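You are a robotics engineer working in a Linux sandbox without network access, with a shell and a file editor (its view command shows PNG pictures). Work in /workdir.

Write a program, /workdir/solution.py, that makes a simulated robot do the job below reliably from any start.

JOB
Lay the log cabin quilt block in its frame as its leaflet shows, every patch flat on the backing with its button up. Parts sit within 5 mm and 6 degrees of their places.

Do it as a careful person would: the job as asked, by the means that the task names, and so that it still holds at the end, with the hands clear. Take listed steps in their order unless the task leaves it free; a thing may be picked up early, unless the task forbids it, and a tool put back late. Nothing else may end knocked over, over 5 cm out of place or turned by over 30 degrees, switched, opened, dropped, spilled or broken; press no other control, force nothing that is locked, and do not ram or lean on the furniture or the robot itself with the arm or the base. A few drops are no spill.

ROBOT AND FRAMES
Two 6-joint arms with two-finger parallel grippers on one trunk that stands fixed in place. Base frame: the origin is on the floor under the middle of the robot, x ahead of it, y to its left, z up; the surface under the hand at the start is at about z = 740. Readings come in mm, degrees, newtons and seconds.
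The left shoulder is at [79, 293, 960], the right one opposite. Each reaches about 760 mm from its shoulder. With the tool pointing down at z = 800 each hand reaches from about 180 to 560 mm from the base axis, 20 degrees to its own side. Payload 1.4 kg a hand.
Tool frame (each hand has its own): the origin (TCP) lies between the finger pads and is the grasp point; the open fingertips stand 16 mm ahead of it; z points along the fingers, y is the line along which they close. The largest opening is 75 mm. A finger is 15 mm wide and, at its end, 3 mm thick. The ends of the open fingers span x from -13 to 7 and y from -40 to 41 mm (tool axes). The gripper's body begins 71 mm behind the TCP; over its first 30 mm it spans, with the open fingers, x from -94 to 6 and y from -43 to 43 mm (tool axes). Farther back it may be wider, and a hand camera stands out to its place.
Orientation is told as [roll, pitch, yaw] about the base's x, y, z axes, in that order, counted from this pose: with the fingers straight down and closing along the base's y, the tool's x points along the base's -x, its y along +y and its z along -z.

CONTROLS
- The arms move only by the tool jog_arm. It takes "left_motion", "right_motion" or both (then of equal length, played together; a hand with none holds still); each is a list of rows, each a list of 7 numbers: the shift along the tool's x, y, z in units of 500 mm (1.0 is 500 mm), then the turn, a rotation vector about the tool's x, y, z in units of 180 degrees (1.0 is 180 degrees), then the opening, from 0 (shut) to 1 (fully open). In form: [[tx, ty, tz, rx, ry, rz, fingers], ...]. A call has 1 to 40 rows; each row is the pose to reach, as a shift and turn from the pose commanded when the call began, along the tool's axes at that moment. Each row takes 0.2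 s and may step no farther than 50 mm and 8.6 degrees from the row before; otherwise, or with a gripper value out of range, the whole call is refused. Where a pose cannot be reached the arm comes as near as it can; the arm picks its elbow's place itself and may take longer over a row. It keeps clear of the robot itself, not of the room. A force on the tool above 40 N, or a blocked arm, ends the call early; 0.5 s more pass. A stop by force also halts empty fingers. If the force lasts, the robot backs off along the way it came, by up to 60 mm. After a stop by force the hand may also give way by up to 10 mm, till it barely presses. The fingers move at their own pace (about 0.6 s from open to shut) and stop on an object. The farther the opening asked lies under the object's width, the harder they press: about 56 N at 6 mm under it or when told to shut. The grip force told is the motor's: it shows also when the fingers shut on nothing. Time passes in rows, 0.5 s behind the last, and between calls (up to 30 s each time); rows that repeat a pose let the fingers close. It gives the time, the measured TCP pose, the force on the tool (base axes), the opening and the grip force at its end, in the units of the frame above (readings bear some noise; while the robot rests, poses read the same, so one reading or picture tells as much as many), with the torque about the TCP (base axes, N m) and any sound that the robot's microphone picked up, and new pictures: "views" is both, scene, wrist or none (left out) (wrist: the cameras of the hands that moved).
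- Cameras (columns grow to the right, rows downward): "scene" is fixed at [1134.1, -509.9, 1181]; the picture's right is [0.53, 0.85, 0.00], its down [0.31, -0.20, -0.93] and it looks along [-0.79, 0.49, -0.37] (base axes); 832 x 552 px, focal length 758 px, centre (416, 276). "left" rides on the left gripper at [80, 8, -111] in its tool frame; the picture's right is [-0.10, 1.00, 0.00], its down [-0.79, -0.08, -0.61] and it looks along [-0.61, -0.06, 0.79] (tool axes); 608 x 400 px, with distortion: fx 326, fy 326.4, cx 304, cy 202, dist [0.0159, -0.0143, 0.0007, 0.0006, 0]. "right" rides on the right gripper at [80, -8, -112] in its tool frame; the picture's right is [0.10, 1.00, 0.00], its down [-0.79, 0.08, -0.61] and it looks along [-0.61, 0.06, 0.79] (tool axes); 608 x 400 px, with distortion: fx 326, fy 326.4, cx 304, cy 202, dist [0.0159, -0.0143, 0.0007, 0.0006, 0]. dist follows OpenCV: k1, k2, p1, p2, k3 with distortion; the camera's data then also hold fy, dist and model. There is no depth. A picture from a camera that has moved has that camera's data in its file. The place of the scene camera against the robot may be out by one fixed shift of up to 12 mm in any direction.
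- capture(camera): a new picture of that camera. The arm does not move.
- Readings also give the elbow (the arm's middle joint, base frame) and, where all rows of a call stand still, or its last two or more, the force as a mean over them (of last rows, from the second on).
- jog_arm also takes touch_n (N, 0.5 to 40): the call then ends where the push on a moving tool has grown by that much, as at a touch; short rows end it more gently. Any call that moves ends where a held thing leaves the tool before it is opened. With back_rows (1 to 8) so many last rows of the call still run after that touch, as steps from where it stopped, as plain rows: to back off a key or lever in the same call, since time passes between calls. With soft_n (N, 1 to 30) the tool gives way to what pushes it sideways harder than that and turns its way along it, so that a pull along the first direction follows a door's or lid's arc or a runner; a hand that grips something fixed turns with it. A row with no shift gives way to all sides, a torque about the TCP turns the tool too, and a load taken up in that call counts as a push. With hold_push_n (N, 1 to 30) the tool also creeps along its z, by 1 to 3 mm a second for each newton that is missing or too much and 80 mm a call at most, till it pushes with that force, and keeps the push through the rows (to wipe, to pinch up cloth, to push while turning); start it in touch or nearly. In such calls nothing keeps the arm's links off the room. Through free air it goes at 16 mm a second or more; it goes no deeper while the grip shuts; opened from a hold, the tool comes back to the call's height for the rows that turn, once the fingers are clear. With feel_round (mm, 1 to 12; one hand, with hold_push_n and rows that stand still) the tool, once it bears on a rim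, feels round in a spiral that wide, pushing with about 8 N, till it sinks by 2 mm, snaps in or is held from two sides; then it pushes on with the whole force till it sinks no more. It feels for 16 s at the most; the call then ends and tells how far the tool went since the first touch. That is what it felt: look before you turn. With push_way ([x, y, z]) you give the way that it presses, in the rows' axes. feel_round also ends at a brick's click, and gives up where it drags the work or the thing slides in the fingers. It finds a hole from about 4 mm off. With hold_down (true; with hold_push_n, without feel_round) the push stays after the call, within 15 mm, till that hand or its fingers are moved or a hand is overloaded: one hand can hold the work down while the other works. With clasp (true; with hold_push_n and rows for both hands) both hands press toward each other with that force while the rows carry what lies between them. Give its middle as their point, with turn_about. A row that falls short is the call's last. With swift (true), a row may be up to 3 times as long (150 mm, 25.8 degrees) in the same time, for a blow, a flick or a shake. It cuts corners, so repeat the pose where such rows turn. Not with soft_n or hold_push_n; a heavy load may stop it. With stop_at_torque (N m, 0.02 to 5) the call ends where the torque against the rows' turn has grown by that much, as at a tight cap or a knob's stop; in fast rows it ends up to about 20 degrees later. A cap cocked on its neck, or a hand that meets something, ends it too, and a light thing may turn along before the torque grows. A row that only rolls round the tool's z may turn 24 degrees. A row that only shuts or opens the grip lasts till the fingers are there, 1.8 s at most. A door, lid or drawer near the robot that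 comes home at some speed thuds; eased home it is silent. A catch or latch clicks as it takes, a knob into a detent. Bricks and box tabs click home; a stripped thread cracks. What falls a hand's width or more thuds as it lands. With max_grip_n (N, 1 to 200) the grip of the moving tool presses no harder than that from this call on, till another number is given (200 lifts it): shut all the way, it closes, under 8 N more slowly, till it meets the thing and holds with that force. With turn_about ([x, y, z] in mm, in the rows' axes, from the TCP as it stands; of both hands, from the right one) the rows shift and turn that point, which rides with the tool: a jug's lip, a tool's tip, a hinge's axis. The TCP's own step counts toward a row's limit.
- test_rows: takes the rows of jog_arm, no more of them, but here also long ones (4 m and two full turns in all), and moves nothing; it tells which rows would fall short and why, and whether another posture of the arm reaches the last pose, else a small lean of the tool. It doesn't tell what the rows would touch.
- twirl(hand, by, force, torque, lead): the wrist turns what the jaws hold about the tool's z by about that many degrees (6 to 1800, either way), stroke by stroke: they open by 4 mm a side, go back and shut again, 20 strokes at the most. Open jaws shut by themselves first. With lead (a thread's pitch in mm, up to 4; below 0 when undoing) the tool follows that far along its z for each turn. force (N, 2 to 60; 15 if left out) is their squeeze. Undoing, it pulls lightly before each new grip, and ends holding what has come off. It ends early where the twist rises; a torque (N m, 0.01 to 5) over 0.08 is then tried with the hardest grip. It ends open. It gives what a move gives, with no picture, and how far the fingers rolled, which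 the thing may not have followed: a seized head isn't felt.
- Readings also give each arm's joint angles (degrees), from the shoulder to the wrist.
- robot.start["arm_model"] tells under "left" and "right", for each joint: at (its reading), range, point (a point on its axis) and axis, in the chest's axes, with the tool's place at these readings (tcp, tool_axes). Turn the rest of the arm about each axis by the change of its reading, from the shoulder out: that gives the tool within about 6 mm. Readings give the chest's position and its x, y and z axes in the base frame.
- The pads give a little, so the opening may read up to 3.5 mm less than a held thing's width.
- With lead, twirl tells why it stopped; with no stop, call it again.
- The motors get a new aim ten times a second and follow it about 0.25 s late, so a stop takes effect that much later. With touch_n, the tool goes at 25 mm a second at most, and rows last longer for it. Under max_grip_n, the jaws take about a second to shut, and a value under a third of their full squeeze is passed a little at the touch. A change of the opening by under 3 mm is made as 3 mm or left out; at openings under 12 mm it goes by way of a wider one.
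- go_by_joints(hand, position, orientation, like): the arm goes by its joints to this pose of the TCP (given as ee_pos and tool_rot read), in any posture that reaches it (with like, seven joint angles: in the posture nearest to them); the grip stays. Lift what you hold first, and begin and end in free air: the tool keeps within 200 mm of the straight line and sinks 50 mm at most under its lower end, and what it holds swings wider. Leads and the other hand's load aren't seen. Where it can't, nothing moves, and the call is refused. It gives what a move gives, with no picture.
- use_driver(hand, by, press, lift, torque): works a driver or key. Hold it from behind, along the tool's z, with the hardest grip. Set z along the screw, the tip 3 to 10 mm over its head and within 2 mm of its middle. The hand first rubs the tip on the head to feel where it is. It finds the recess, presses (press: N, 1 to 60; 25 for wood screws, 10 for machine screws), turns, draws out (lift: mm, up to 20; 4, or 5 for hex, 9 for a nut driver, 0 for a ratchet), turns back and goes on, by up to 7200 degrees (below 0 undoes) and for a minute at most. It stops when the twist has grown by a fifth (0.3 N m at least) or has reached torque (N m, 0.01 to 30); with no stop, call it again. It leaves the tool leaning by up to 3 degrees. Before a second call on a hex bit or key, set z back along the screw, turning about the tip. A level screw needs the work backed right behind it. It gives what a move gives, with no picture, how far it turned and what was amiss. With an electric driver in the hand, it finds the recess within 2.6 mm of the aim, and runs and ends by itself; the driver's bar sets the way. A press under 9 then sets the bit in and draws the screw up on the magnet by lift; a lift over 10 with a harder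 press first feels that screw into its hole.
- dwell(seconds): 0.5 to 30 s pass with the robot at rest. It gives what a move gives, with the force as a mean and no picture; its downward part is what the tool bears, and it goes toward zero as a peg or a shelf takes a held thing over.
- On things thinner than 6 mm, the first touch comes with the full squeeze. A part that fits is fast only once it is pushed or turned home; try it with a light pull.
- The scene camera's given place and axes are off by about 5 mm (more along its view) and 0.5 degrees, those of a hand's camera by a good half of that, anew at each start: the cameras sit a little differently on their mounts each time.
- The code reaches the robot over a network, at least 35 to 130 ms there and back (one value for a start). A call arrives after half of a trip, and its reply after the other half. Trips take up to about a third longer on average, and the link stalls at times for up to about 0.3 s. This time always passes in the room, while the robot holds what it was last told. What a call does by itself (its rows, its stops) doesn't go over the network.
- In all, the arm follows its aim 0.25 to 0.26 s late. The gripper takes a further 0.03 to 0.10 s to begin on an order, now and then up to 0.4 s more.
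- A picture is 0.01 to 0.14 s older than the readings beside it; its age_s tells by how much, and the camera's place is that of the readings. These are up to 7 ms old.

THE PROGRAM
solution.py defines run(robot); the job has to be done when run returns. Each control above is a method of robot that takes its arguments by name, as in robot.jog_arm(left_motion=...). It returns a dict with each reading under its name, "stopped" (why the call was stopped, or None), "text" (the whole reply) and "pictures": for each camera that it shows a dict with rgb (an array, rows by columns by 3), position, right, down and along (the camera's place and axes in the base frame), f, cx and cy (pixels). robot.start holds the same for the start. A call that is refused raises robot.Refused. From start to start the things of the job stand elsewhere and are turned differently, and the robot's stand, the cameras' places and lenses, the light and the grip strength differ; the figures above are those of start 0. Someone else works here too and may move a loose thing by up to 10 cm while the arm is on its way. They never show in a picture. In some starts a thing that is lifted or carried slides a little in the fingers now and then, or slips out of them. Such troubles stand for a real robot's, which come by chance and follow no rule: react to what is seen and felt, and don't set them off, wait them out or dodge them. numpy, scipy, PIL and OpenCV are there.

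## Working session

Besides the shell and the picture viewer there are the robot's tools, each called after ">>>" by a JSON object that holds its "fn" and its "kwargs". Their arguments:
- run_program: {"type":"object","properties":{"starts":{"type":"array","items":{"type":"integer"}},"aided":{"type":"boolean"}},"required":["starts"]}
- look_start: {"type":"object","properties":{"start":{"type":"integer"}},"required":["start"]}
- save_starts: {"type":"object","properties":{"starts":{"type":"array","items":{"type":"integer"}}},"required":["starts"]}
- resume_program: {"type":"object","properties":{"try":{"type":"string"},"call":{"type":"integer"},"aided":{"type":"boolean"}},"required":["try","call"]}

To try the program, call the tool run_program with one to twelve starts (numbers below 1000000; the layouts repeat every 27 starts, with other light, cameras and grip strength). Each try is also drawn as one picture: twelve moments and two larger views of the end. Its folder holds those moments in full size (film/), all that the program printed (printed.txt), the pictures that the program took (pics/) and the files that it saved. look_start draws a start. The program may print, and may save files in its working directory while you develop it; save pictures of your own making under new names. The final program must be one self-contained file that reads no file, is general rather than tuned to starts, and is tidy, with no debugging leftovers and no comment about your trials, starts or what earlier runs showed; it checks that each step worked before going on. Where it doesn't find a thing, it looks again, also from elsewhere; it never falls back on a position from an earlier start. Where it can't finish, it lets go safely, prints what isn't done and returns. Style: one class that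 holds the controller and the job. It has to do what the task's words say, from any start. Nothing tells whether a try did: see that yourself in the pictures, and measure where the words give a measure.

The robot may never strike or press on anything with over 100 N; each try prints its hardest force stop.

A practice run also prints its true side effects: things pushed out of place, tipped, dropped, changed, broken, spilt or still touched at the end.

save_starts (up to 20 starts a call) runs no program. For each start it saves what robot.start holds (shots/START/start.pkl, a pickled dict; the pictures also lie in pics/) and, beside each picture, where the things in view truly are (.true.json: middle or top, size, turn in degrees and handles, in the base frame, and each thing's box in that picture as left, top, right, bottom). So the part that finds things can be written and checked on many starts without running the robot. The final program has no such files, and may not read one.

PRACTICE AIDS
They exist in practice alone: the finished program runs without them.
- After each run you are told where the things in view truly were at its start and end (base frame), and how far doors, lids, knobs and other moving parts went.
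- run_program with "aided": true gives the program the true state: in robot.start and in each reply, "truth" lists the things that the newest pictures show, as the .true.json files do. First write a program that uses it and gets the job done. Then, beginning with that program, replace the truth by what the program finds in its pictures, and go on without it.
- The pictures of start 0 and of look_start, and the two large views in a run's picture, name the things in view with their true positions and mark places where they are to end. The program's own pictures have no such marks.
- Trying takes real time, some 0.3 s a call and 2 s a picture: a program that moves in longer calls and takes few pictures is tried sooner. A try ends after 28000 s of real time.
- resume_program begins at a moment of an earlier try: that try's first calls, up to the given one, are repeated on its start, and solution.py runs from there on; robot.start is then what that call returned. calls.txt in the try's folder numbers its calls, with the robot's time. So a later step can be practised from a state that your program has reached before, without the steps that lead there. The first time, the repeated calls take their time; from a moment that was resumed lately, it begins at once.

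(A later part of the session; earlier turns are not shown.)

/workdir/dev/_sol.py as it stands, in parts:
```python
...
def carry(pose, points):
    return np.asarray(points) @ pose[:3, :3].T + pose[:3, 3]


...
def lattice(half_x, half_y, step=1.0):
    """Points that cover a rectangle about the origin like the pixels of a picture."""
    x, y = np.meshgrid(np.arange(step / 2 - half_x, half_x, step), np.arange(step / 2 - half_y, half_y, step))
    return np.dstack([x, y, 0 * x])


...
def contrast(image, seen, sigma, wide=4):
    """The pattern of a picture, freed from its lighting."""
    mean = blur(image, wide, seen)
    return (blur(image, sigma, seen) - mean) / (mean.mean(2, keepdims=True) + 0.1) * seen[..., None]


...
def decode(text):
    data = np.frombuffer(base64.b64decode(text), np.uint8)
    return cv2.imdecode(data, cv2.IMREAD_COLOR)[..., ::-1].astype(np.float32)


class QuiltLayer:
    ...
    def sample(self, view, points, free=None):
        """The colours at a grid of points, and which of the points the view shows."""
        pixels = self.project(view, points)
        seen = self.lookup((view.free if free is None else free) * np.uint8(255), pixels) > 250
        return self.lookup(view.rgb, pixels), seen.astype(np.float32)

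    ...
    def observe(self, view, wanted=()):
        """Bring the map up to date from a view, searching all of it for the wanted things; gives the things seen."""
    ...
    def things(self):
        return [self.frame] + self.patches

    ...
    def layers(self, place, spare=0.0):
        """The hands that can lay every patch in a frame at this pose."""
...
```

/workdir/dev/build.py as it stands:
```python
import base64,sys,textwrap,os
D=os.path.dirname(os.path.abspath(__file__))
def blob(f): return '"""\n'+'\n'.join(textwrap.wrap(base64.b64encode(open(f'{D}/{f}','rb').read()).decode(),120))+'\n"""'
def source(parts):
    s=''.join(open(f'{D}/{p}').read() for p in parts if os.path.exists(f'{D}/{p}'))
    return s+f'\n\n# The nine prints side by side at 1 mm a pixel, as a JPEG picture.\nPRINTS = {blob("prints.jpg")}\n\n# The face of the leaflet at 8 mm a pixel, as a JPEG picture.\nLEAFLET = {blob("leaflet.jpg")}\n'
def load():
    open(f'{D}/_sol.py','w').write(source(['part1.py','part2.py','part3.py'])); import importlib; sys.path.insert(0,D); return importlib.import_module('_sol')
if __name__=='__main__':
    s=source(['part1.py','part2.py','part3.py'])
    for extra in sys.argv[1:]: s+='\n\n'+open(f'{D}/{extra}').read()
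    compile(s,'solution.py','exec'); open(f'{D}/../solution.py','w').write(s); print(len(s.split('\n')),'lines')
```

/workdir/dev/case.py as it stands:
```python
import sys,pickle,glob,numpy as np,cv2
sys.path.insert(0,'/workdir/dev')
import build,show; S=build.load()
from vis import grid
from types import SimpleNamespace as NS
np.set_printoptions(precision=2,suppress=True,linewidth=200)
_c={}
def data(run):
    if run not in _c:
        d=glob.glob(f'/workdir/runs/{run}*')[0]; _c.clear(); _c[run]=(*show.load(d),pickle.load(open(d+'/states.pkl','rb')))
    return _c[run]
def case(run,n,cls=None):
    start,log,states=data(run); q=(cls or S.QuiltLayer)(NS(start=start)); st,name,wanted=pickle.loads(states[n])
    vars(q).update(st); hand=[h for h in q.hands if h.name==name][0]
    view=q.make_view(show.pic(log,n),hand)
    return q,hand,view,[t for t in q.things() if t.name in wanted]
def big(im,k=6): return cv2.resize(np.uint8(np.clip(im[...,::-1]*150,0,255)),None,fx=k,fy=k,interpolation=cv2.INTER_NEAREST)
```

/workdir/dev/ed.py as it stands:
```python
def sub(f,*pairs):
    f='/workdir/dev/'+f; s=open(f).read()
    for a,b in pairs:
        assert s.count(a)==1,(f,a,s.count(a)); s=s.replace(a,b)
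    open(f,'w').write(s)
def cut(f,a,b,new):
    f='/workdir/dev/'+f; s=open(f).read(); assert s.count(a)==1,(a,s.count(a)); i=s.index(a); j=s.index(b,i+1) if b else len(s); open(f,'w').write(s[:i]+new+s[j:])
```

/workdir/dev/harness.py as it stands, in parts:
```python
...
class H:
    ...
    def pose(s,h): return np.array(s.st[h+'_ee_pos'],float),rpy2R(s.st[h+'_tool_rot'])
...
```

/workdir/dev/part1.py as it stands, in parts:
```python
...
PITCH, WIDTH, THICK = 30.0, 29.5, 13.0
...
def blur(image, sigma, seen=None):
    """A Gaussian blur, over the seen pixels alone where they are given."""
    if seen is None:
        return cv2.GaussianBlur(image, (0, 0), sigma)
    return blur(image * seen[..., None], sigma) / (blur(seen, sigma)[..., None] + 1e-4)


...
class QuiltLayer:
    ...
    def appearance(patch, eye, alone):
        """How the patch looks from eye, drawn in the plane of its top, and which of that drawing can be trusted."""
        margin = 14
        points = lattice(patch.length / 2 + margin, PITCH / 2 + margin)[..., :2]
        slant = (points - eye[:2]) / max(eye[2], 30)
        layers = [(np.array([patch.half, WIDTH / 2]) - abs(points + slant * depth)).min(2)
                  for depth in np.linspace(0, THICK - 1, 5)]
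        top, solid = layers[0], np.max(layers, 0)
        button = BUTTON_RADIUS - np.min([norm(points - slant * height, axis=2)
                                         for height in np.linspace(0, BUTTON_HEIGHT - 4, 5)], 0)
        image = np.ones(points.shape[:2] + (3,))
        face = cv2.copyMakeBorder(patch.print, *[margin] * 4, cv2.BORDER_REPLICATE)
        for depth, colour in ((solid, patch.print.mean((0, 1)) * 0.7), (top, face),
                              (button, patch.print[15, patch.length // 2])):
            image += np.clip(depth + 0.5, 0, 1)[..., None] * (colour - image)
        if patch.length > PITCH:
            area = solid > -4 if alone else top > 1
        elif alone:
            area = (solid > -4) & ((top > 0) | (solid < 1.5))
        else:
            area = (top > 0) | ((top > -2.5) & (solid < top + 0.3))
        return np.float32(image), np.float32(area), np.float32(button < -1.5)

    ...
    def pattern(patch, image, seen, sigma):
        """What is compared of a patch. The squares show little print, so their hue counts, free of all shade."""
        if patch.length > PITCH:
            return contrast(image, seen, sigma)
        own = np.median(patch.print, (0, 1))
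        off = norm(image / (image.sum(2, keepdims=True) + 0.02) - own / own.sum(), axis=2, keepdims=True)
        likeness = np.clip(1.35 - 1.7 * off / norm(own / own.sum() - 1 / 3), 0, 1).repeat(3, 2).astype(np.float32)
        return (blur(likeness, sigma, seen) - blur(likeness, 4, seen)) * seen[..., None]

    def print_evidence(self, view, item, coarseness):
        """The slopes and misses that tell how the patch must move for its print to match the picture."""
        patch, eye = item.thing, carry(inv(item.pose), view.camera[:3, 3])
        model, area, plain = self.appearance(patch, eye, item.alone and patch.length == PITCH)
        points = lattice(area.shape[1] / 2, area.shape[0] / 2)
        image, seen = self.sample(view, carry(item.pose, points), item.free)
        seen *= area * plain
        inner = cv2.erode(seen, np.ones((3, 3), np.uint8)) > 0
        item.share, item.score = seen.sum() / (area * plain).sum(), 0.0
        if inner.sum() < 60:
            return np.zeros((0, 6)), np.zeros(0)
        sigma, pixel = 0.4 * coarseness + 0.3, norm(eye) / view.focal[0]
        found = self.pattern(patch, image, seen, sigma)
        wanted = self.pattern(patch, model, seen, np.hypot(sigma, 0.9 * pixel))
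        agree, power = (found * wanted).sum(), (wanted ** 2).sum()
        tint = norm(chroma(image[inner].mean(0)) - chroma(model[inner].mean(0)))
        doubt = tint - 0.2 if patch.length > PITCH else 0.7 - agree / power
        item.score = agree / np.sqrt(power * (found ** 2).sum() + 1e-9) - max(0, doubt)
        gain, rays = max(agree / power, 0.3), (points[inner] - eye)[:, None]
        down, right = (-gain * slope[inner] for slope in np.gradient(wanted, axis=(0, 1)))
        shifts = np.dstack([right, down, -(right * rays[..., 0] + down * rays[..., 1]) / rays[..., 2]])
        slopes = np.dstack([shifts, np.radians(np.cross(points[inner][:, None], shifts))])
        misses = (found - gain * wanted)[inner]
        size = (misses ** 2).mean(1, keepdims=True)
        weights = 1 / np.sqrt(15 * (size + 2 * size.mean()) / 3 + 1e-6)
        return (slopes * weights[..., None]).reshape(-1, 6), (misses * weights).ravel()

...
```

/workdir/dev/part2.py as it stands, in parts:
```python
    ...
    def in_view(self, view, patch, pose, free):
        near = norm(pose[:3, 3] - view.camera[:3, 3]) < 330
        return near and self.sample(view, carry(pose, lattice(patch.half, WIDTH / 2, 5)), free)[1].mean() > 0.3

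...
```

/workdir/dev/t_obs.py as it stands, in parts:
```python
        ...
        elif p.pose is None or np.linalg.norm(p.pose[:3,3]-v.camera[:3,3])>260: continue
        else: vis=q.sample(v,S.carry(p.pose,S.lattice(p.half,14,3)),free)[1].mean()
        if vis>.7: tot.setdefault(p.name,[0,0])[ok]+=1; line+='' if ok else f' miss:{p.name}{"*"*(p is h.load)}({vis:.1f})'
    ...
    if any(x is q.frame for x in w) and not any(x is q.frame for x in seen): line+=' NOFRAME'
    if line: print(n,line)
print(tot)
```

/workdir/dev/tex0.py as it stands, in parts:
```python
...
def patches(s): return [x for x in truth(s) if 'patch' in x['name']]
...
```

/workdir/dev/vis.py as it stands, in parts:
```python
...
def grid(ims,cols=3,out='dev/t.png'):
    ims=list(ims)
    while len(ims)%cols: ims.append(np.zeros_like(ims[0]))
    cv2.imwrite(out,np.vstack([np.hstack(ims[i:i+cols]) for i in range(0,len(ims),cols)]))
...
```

View /workdir/dev/t.png

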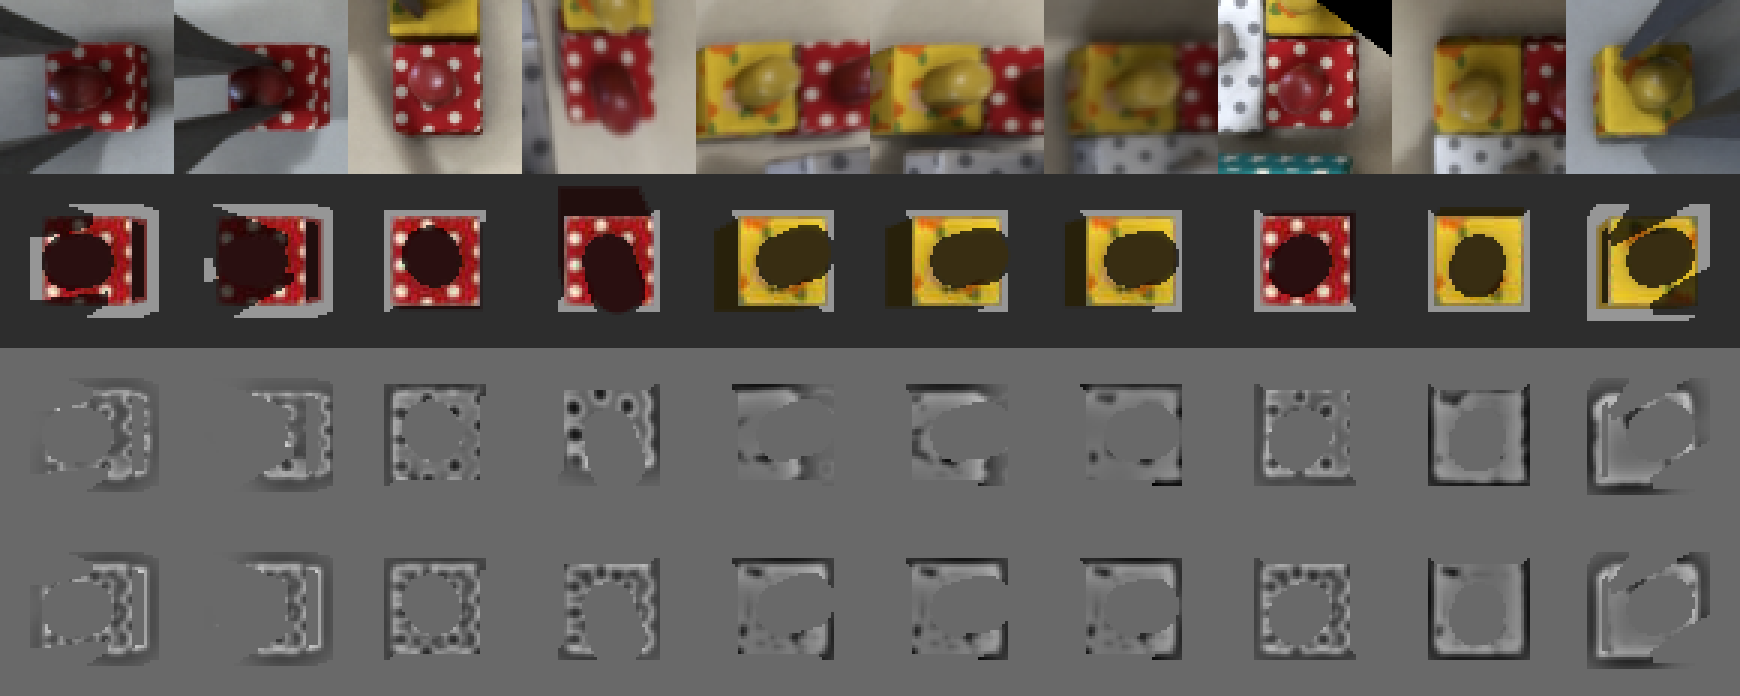

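```bash
cd /workdir/dev; python - <<'EOF'
from ed import *
cut('part1.py','''        own = np.median(patch.print, (0, 1))''',"    def print_evidence",'''        own, hue = (colour / (colour.sum(-1, keepdims=True) + 1e-3) - 1 / 3
                    for colour in (np.median(patch.print, (0, 1)), image))
        likeness = (hue @ own - norm(np.cross(hue, own), axis=2)) / (own @ own)
        likeness = np.float32(np.clip(likeness, 0, 1.3))[..., None].repeat(3, 2)
        return (blur(likeness, sigma, seen) - blur(likeness, 4, seen)) * seen[..., None]

''')
sub('part2.py',("""        near = norm(pose[:3, 3] - view.camera[:3, 3]) < 330
""","""        eye = view.camera[:3, 3] - pose[:3, 3]
        near = norm(eye) < 330 and (patch.length > PITCH or patch.in_frame is None or norm(eye[:2]) < 0.8 * eye[2])
"""))
sub('t_obs.py',("        else: vis=","        elif not q.in_view(v,p,p.pose,free): continue\n        else: vis="))
EOF
python t_obs.py 012 30 312; cd ..; sed -i 's/            if line: print/            h.error=h.error*0.7\n            if line: print/' dev/t_find2.py;  python dev/t_find2.py | grep -v mount | cut -c1-150
```

```text
46  miss:red*(1.0)
140  jump:yellow[-2.18 -0.96]
196  jump:yellow[-0.91 -0.12]
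265  jump:white[-0.81  0.7 ]
274  jump:yellow[-4.14 -0.83]
285  jump:yellow[-3.38  0.49]
{'blue': [0, 2], 'red': [1, 32], 'pink': [0, 8], 'yellow': [0, 27], 'white': [0, 22], 'teal': [0, 25]}
3 0.5 [-0.1  0.9  0.6]  BAD:yellow [ 15.6 -12.5  -6.8] 0.73 0.74
20 0.7 [ 1.2 -0.2 -0.1]  BAD:yellow [105.5 315.4 -10.8] 0.68 0.65
21 0.3 [-0.7 -0.3  0.6]  BAD:yellow [ 0.3  3.3 -1.6] 0.78 1.00
22 0.5 [-0.5 -0.2  0.4]  miss:yellow(1.0,310)
24 0.5 [ 2.5  1.  -0.9]  BAD:yellow [-5.2 -1.6 -1.4] 0.88 1.00
25 0.7 [ 1.8  0.7 -0.6]  miss:yellow(0.9,249)
30 0.3 [ 1.3 -0.  -0.3]  BAD:red [-2.7 -3.9 -1.3] 0.80 1.00
62 0.6 [ 3.5 -0.9  0.8]  BAD:red [ 2.1 -5.8 -1.7] 0.72 1.00 BAD:yellow [14.6 -1.8  0.1] 0.76 1.00
65 0.3 [ 2.6 -0.5  0.5]  BAD:red [ 7.1 -4.3  0.2] 0.58 1.00
68 0.5 [ 0.9 -0.2  0.2]  miss:red(1.0,307)
[[10  9  0  0  0  0  0  0  0  0]
 [ 1  2  0  0  0  0  0  0  0  0]
 [ 3  5  0  0  0  0  0  0  0  0]
 [ 0  0  0  0  0  0  0  0  0  0]]
0 [47.4 86.6] [-0.1  0.2  0.5  0.7  1.2 -0.6] [1.1 0.8 1.7 1.1 1.7 1.1]
1 [85.  95.6] [ 0.4 -0.8 -1.8  1.1  0.4  0.6] [0.7 0.8 2.1 1.4 2.6 0.7]
```

```bash
cd /workdir/dev; cat atlas.py; ls -la prints.jpg leaflet.jpg; cat > t1.py <<'EOF'
from case import *
ims=[]
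for n,k in ((33,0),(38,0),(42,0),(70,0),(140,0),(73,1),(78,1),(144,1),(272,1)):
    q,h,v,w=case('012',n); p=q.patches[k]; q.observe(v,w)
    im,seen=q.sample(v,S.carry(p.pose,S.lattice(20,20,.2)))
    pr=cv2.copyMakeBorder(cv2.resize(p.print,None,fx=5,fy=5,interpolation=cv2.INTER_CUBIC),25,25,25,25,0)
    ims.append(np.vstack([big(im,1),big(pr,1)]))
grid(ims,9,'/workdir/dev/t.png')
a=cv2.imread('t.png'); b=cv2.resize(cv2.imread('prints.jpg'),None,fx=2.4,fy=2.4,interpolation=cv2.INTER_CUBIC); cv2.imwrite('t.png',np.vstack([a,b]))
EOF
python t1.py
```

```text
import sys; sys.path.insert(0,'dev')
from vis import *
LEN=[30,30,60,60,90,90,120,120,150]
T,TM,*_=pickle.load(open('dev/tex2.pkl','rb'))
BUT=np.array([[.94,.37,.37],[1.24,1.02,.41],[1.03,1,1],[.39,.7,.68],[.39,.51,.77],[1.08,.69,.8],[1.09,1.02,.92],[.49,.68,.43],[.57,.42,.68]])*136
out=[]
for k,L in enumerate(LEN):
    t=T[k].copy(); m=TM[k].copy()
    if k==6:
        bg=(np.abs(np.log(t[...,0]+1)-np.log(t[...,1]+1))<.09)&(t[...,2]>.75*t[...,1])&(t[...,1]>120)&m; bg[:14]=0; bg[-14:]=0; bg[:,:14]=0; bg[:,-14:]=0
        w=cv2.GaussianBlur(np.float32(bg),(0,0),2,sigmaY=20); g=cv2.GaussianBlur(t[...,1]*bg,(0,0),2,sigmaY=20)/(w+1e-6)
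        t=t*np.clip(205/np.maximum(g,1),.85,1.25)[...,None]
    t[~m]=BUT[k]
    out.append(cv2.resize(t[10:-10,10:-10][::-1],(L,30),interpolation=cv2.INTER_AREA))
A=np.uint8(np.clip(np.hstack(out),0,255))
ok,b=cv2.imencode('.jpg',A[...,::-1],[cv2.IMWRITE_JPEG_QUALITY,72,cv2.IMWRITE_JPEG_OPTIMIZE,1,cv2.IMWRITE_JPEG_SAMPLING_FACTOR,cv2.IMWRITE_JPEG_SAMPLING_FACTOR_444]); open('dev/prints.jpg','wb').write(b); print(len(b))
ims=[]
for s in range(40):
    L=[x for x in json.load(open(f'shots/{s}/pics/000_scene.true.json'))['things'] if 'leaflet' in x['name']]
    d=pickle.load(open(f'shots/{s}/start.pkl','rb'))['pictures']['scene']
    if not L or s%27==3: continue
    L=L[0]; a=np.radians(L['yaw']); ex=np.array([np.cos(a),np.sin(a),0]); ey=np.array([-np.sin(a),np.cos(a),0])
    o=np.array(L['centre'])-96.5*ey; o[2]=740; up=np.array([0,0,.866])+ey*.5
    u,v=np.meshgrid(np.arange(-239,240,2),np.arange(-31,336,2)); uv=proj(cam(d),o+u[...,None]*ex+v[...,None]*up).reshape(*u.shape,2).astype('f4')
    im=cv2.remap(d['rgb'].astype('f4'),uv,None,1); m=cv2.remap(np.ones(d['rgb'].shape[:2],'f4'),uv,None,1)>.99
    im/=np.percentile(im[20:-20,20:-20][m[20:-20,20:-20]],75,axis=0); ims.append((im,m))
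def med(ims): return np.nanmedian([np.where(m[...,None],i,np.nan) for i,m in ims],0).astype('f4')
for it in range(3):
    M=np.nan_to_num(med(ims),nan=1); new=[]
    for im,m in ims:
        r=cv2.matchTemplate(im.mean(2),M.mean(2)[30:-40,30:-60],cv2.TM_CCOEFF_NORMED)[20:41,20:41]; y,x=np.unravel_index(r.argmax(),r.shape)
        new.append((np.roll(im,(10-y,10-x),(0,1)),np.roll(m,(10-y,10-x),(0,1))))
    ims=new
M=np.nan_to_num(med(ims),nan=1)
F=np.uint8(np.clip(cv2.resize(M[16:168,14:222],(52,38),interpolation=cv2.INTER_AREA)*200,0,255))
ok,b=cv2.imencode('.jpg',F[...,::-1],[cv2.IMWRITE_JPEG_QUALITY,75,cv2.IMWRITE_JPEG_OPTIMIZE,1]); open('dev/leaflet.jpg','wb').write(b); print(len(b))
im=np.zeros((460,1500,3),np.uint8); im[:60]=cv2.resize(cv2.imread('dev/prints.jpg'),None,fx=2,fy=2); im[70:438,:480]=cv2.resize(np.uint8(np.clip(M[::-1,:,::-1]*200,0,255)),None,fx=2,fy=2); im[102:406,520:936]=cv2.resize(cv2.imread('dev/leaflet.jpg')[::-1],None,fx=8,fy=8,interpolation=0)
cv2.imwrite('dev/t.png',im)
-rw-r--r-- 1 agent agent 1027 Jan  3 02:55 leaflet.jpg
-rw-r--r-- 1 agent agent 8345 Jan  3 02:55 prints.jpg
```

View /workdir/dev/t.png

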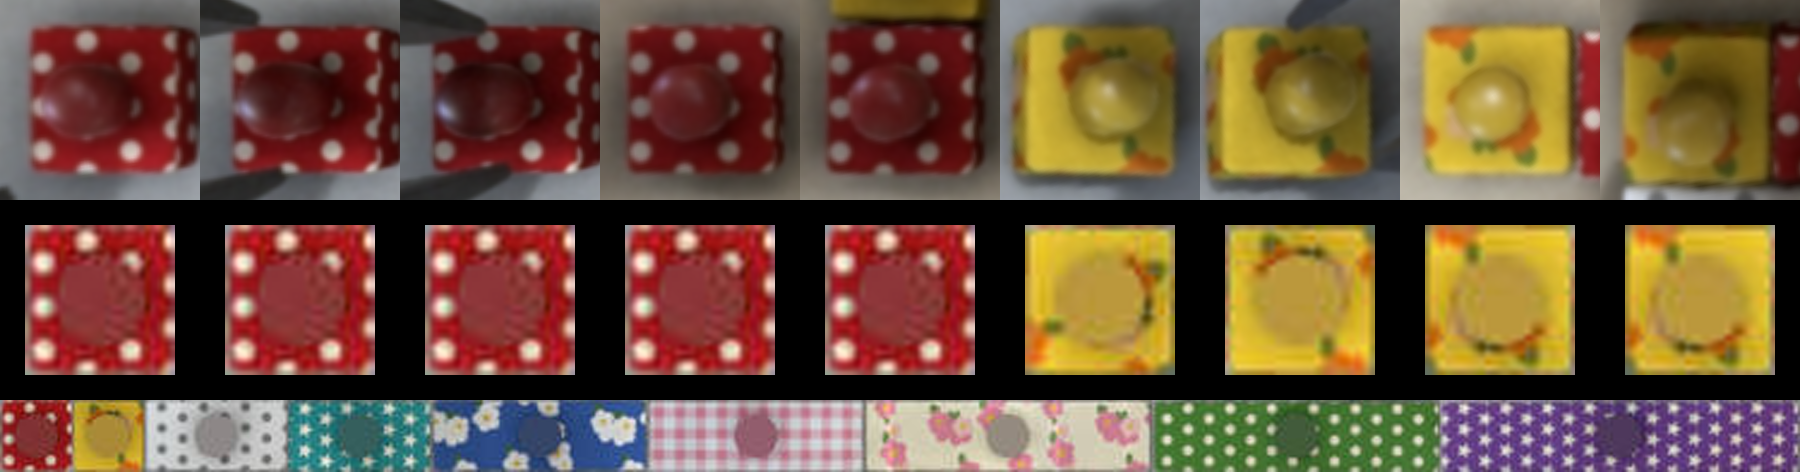

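```bash
cd /workdir/dev; cp prints.jpg prints_v1.jpg; cat > sq.py <<'EOF'
from case import *
base=S.decode(S.PRINTS)/136; out=[]
for k in (0,1):
    B=cv2.resize(base[:,30*k:30*k+30],None,fx=3,fy=3,interpolation=cv2.INTER_CUBIC); crops=[]
    for run in ('011','012'):
        for n in sorted(data(run)[2]):
            if n<31 or n>(290 if run=='012' else 250): continue
            q,h,v,w=case(run,n); p=q.patches[k]
            if p is h.load or p.pose is None: continue
            e=v.camera[:3,3]-p.pose[:3,3]
            if np.linalg.norm(e)>235 or np.linalg.norm(e[:2])>.7*e[2] or h.name=='left': continue
            for t in q.things(): t.blur=S.SQUARE_BLUR if getattr(t,'length',0)==30 else S.BLUR
            if not any(p is x for x in q.observe(v,[p])): continue
            v.rgb=np.float32(v.raw)/h.white/100
            pts=S.lattice(18,18,1/3); im,seen=q.sample(v,S.carry(p.pose,pts)); eye=S.carry(np.linalg.inv(p.pose),v.camera[:3,3]); sl=(pts[...,:2]-eye[:2])/eye[2]
            seen*=np.min([np.linalg.norm(pts[...,:2]-sl*z,axis=2) for z in np.linspace(0,10,6)],0)>8.2
            crops.append((im,seen))
    ref=np.pad(B,((9,9),(9,9),(0,0)),mode='edge'); box=np.zeros((108,108),'f4'); box[13:-13,13:-13]=1
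    for it in range(3):
        acc=[]; F=lambda im,m:S.contrast(np.float32(im),np.float32(m),1.5,10)
        for im,m in crops:
            best=(-1,)
            for r in range(4):
                a,b=np.rot90(im,r).copy(),np.rot90(m,r).copy(); f=F(a,b*box); g=F(ref,b*box)
                c=cv2.matchTemplate(f,g[6:-6,6:-6],cv2.TM_CCORR_NORMED); y,x=np.unravel_index(c.argmax(),c.shape)
                if c.max()>best[0]: best=(c.max(),np.roll(a,(6-y,6-x),(0,1)),np.roll(b,(6-y,6-x),(0,1)))
            if best[0]>.55:
                a,b=best[1:]; mm=(b*box)>0
                a=a*np.median(B[...,0])/np.median(a[...,0][mm]); acc.append(np.where(b[...,None]>0,a,np.nan))
        cnt=np.isfinite(np.array(acc)[...,0]).sum(0); ref=np.nanmedian(acc,0); dom=np.median(ref[(cnt>2)&(box>0)],0); ref[cnt<2]=dom
        print(k,len(crops),len(acc),dom)
    t=ref[13:-13,13:-13]; t=np.pad(t,((4,4),(4,4),(0,0)),mode='edge'); out.append(cv2.resize(np.float32(t),(30,30),interpolation=cv2.INTER_AREA)*136)
    cv2.imwrite(f't{k}.png',big(ref,3))
pickle.dump(out,open('squares.pkl','wb'))
cv2.imwrite('t.png',np.hstack([cv2.imread('t0.png'),cv2.imread('t1.png')]))
EOF
python sq.py 2>&1 | grep -v -i warn; rm t0.png t1.png
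```

```text
  cnt=np.isfinite(np.array(acc)[...,0]).sum(0); ref=np.nanmedian(acc,0); dom=np.median(ref[(cnt>2)&(box>0)],0); ref[cnt<2]=dom
0 40 40 [1.   0.19 0.22]
0 40 40 [1.   0.19 0.22]
0 40 40 [1.   0.19 0.22]
1 21 14 [1.29 1.07 0.32]
1 21 14 [1.29 1.07 0.32]
1 21 16 [1.29 1.07 0.33]
```

View /workdir/dev/t.png

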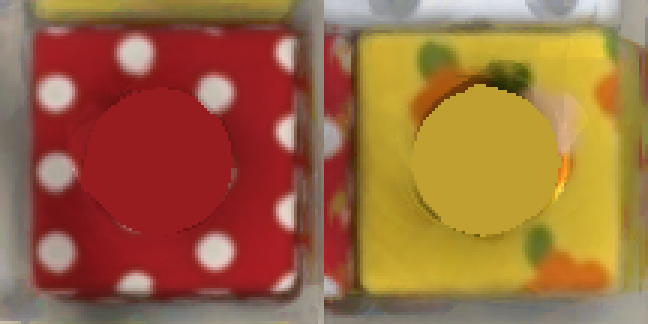

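```bash
cd /workdir; sed -i "s/^A=np.uint8/out[:2]=pickle.load(open('dev\/squares.pkl','rb'))\nA=np.uint8/" dev/atlas.py; python dev/atlas.py 2>/dev/null; cd dev; python - <<'EOF'
from ed import *
sub('part1.py',("""                  for depth in np.linspace(0, THICK - 1, 5)]
        top, solid = layers[0], np.max(layers, 0)
""","""                  for depth in (0, 1, 4, 8, THICK - 1)]
        solid = np.max(layers[1:], 0) - 0.15
        top = np.minimum(layers[0], solid)
"""),("(button, patch.print[15, patch.length // 2])","(button, 0.85 * patch.print[15, patch.length // 2])"))
sub('case.py',("    vars(q).update(st);","""    fresh=[p.print for p in q.patches]
    for p,f in zip(st['patches'],fresh):
        p.print=max((np.ascontiguousarray(np.rot90(f,r)) for r in range(0,4,p.period//90)),key=lambda a:-abs(a-p.print).sum())
        p.blur=S.SQUARE_BLUR if p.length==30 else S.BLUR
    st['frame'].blur=S.BLUR
    vars(q).update(st);"""))
EOF
python t_obs.py 012 30 312; cd ..; python dev/t_find2.py | grep -v mount | cut -c1-150
```

```text
8326
1027
46  miss:red*(1.0)
48  miss:red*(1.0)
196  jump:yellow[-1.14 -1.04]
265  jump:white[-0.73  0.74]
{'blue': [0, 2], 'red': [2, 31], 'pink': [0, 8], 'yellow': [0, 26], 'white': [0, 22], 'teal': [0, 25]}
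22 0.5 [-0.3 -0.2  0.5]  miss:yellow(1.0,310)
24 0.6 [ 2.1  1.1 -0.7]  BAD:yellow [-4.6 -1.4 -1. ] 0.85 1.00
25 0.6 [ 1.5  0.8 -0.5]  miss:yellow(0.9,249)
26 0.6 [ 1.7  0.5 -0.5]  BAD:red [ 4.8 -1.7 -1.2] 0.88 0.56
27 0.8 [ 0.9  0.8 -0.4]  miss:red(1.0,219)
62 0.6 [ 3.4 -0.7  0.5]  BAD:red [ 1.5 -3.6 -0.8] 0.81 1.00 BAD:yellow [24.2 -2.4  2.4] 0.53 0.99
68 0.3 [ 2.5 -0.4  0.4]  BAD:red [ 2.4 -3.  -1.9] 0.72 0.91
[[ 9 10  0  0  0  0  0  0  0  0]
 [ 1  2  0  0  0  0  0  0  0  0]
 [ 3  2  0  0  0  0  0  0  0  0]
 [ 0  0  0  0  0  0  0  0  0  0]]
0 [76.7 93. ] [-0.2  0.1 -1.4  0.4  1.  -0.7] [1.1 1.1 1.4 1.5 1.7 1. ]
1 [78.2 95.4] [ 0.1 -0.4 -1.3  1.4 -0.1  0.1] [0.5 1.  1.5 1.5 2.2 0.9]
```

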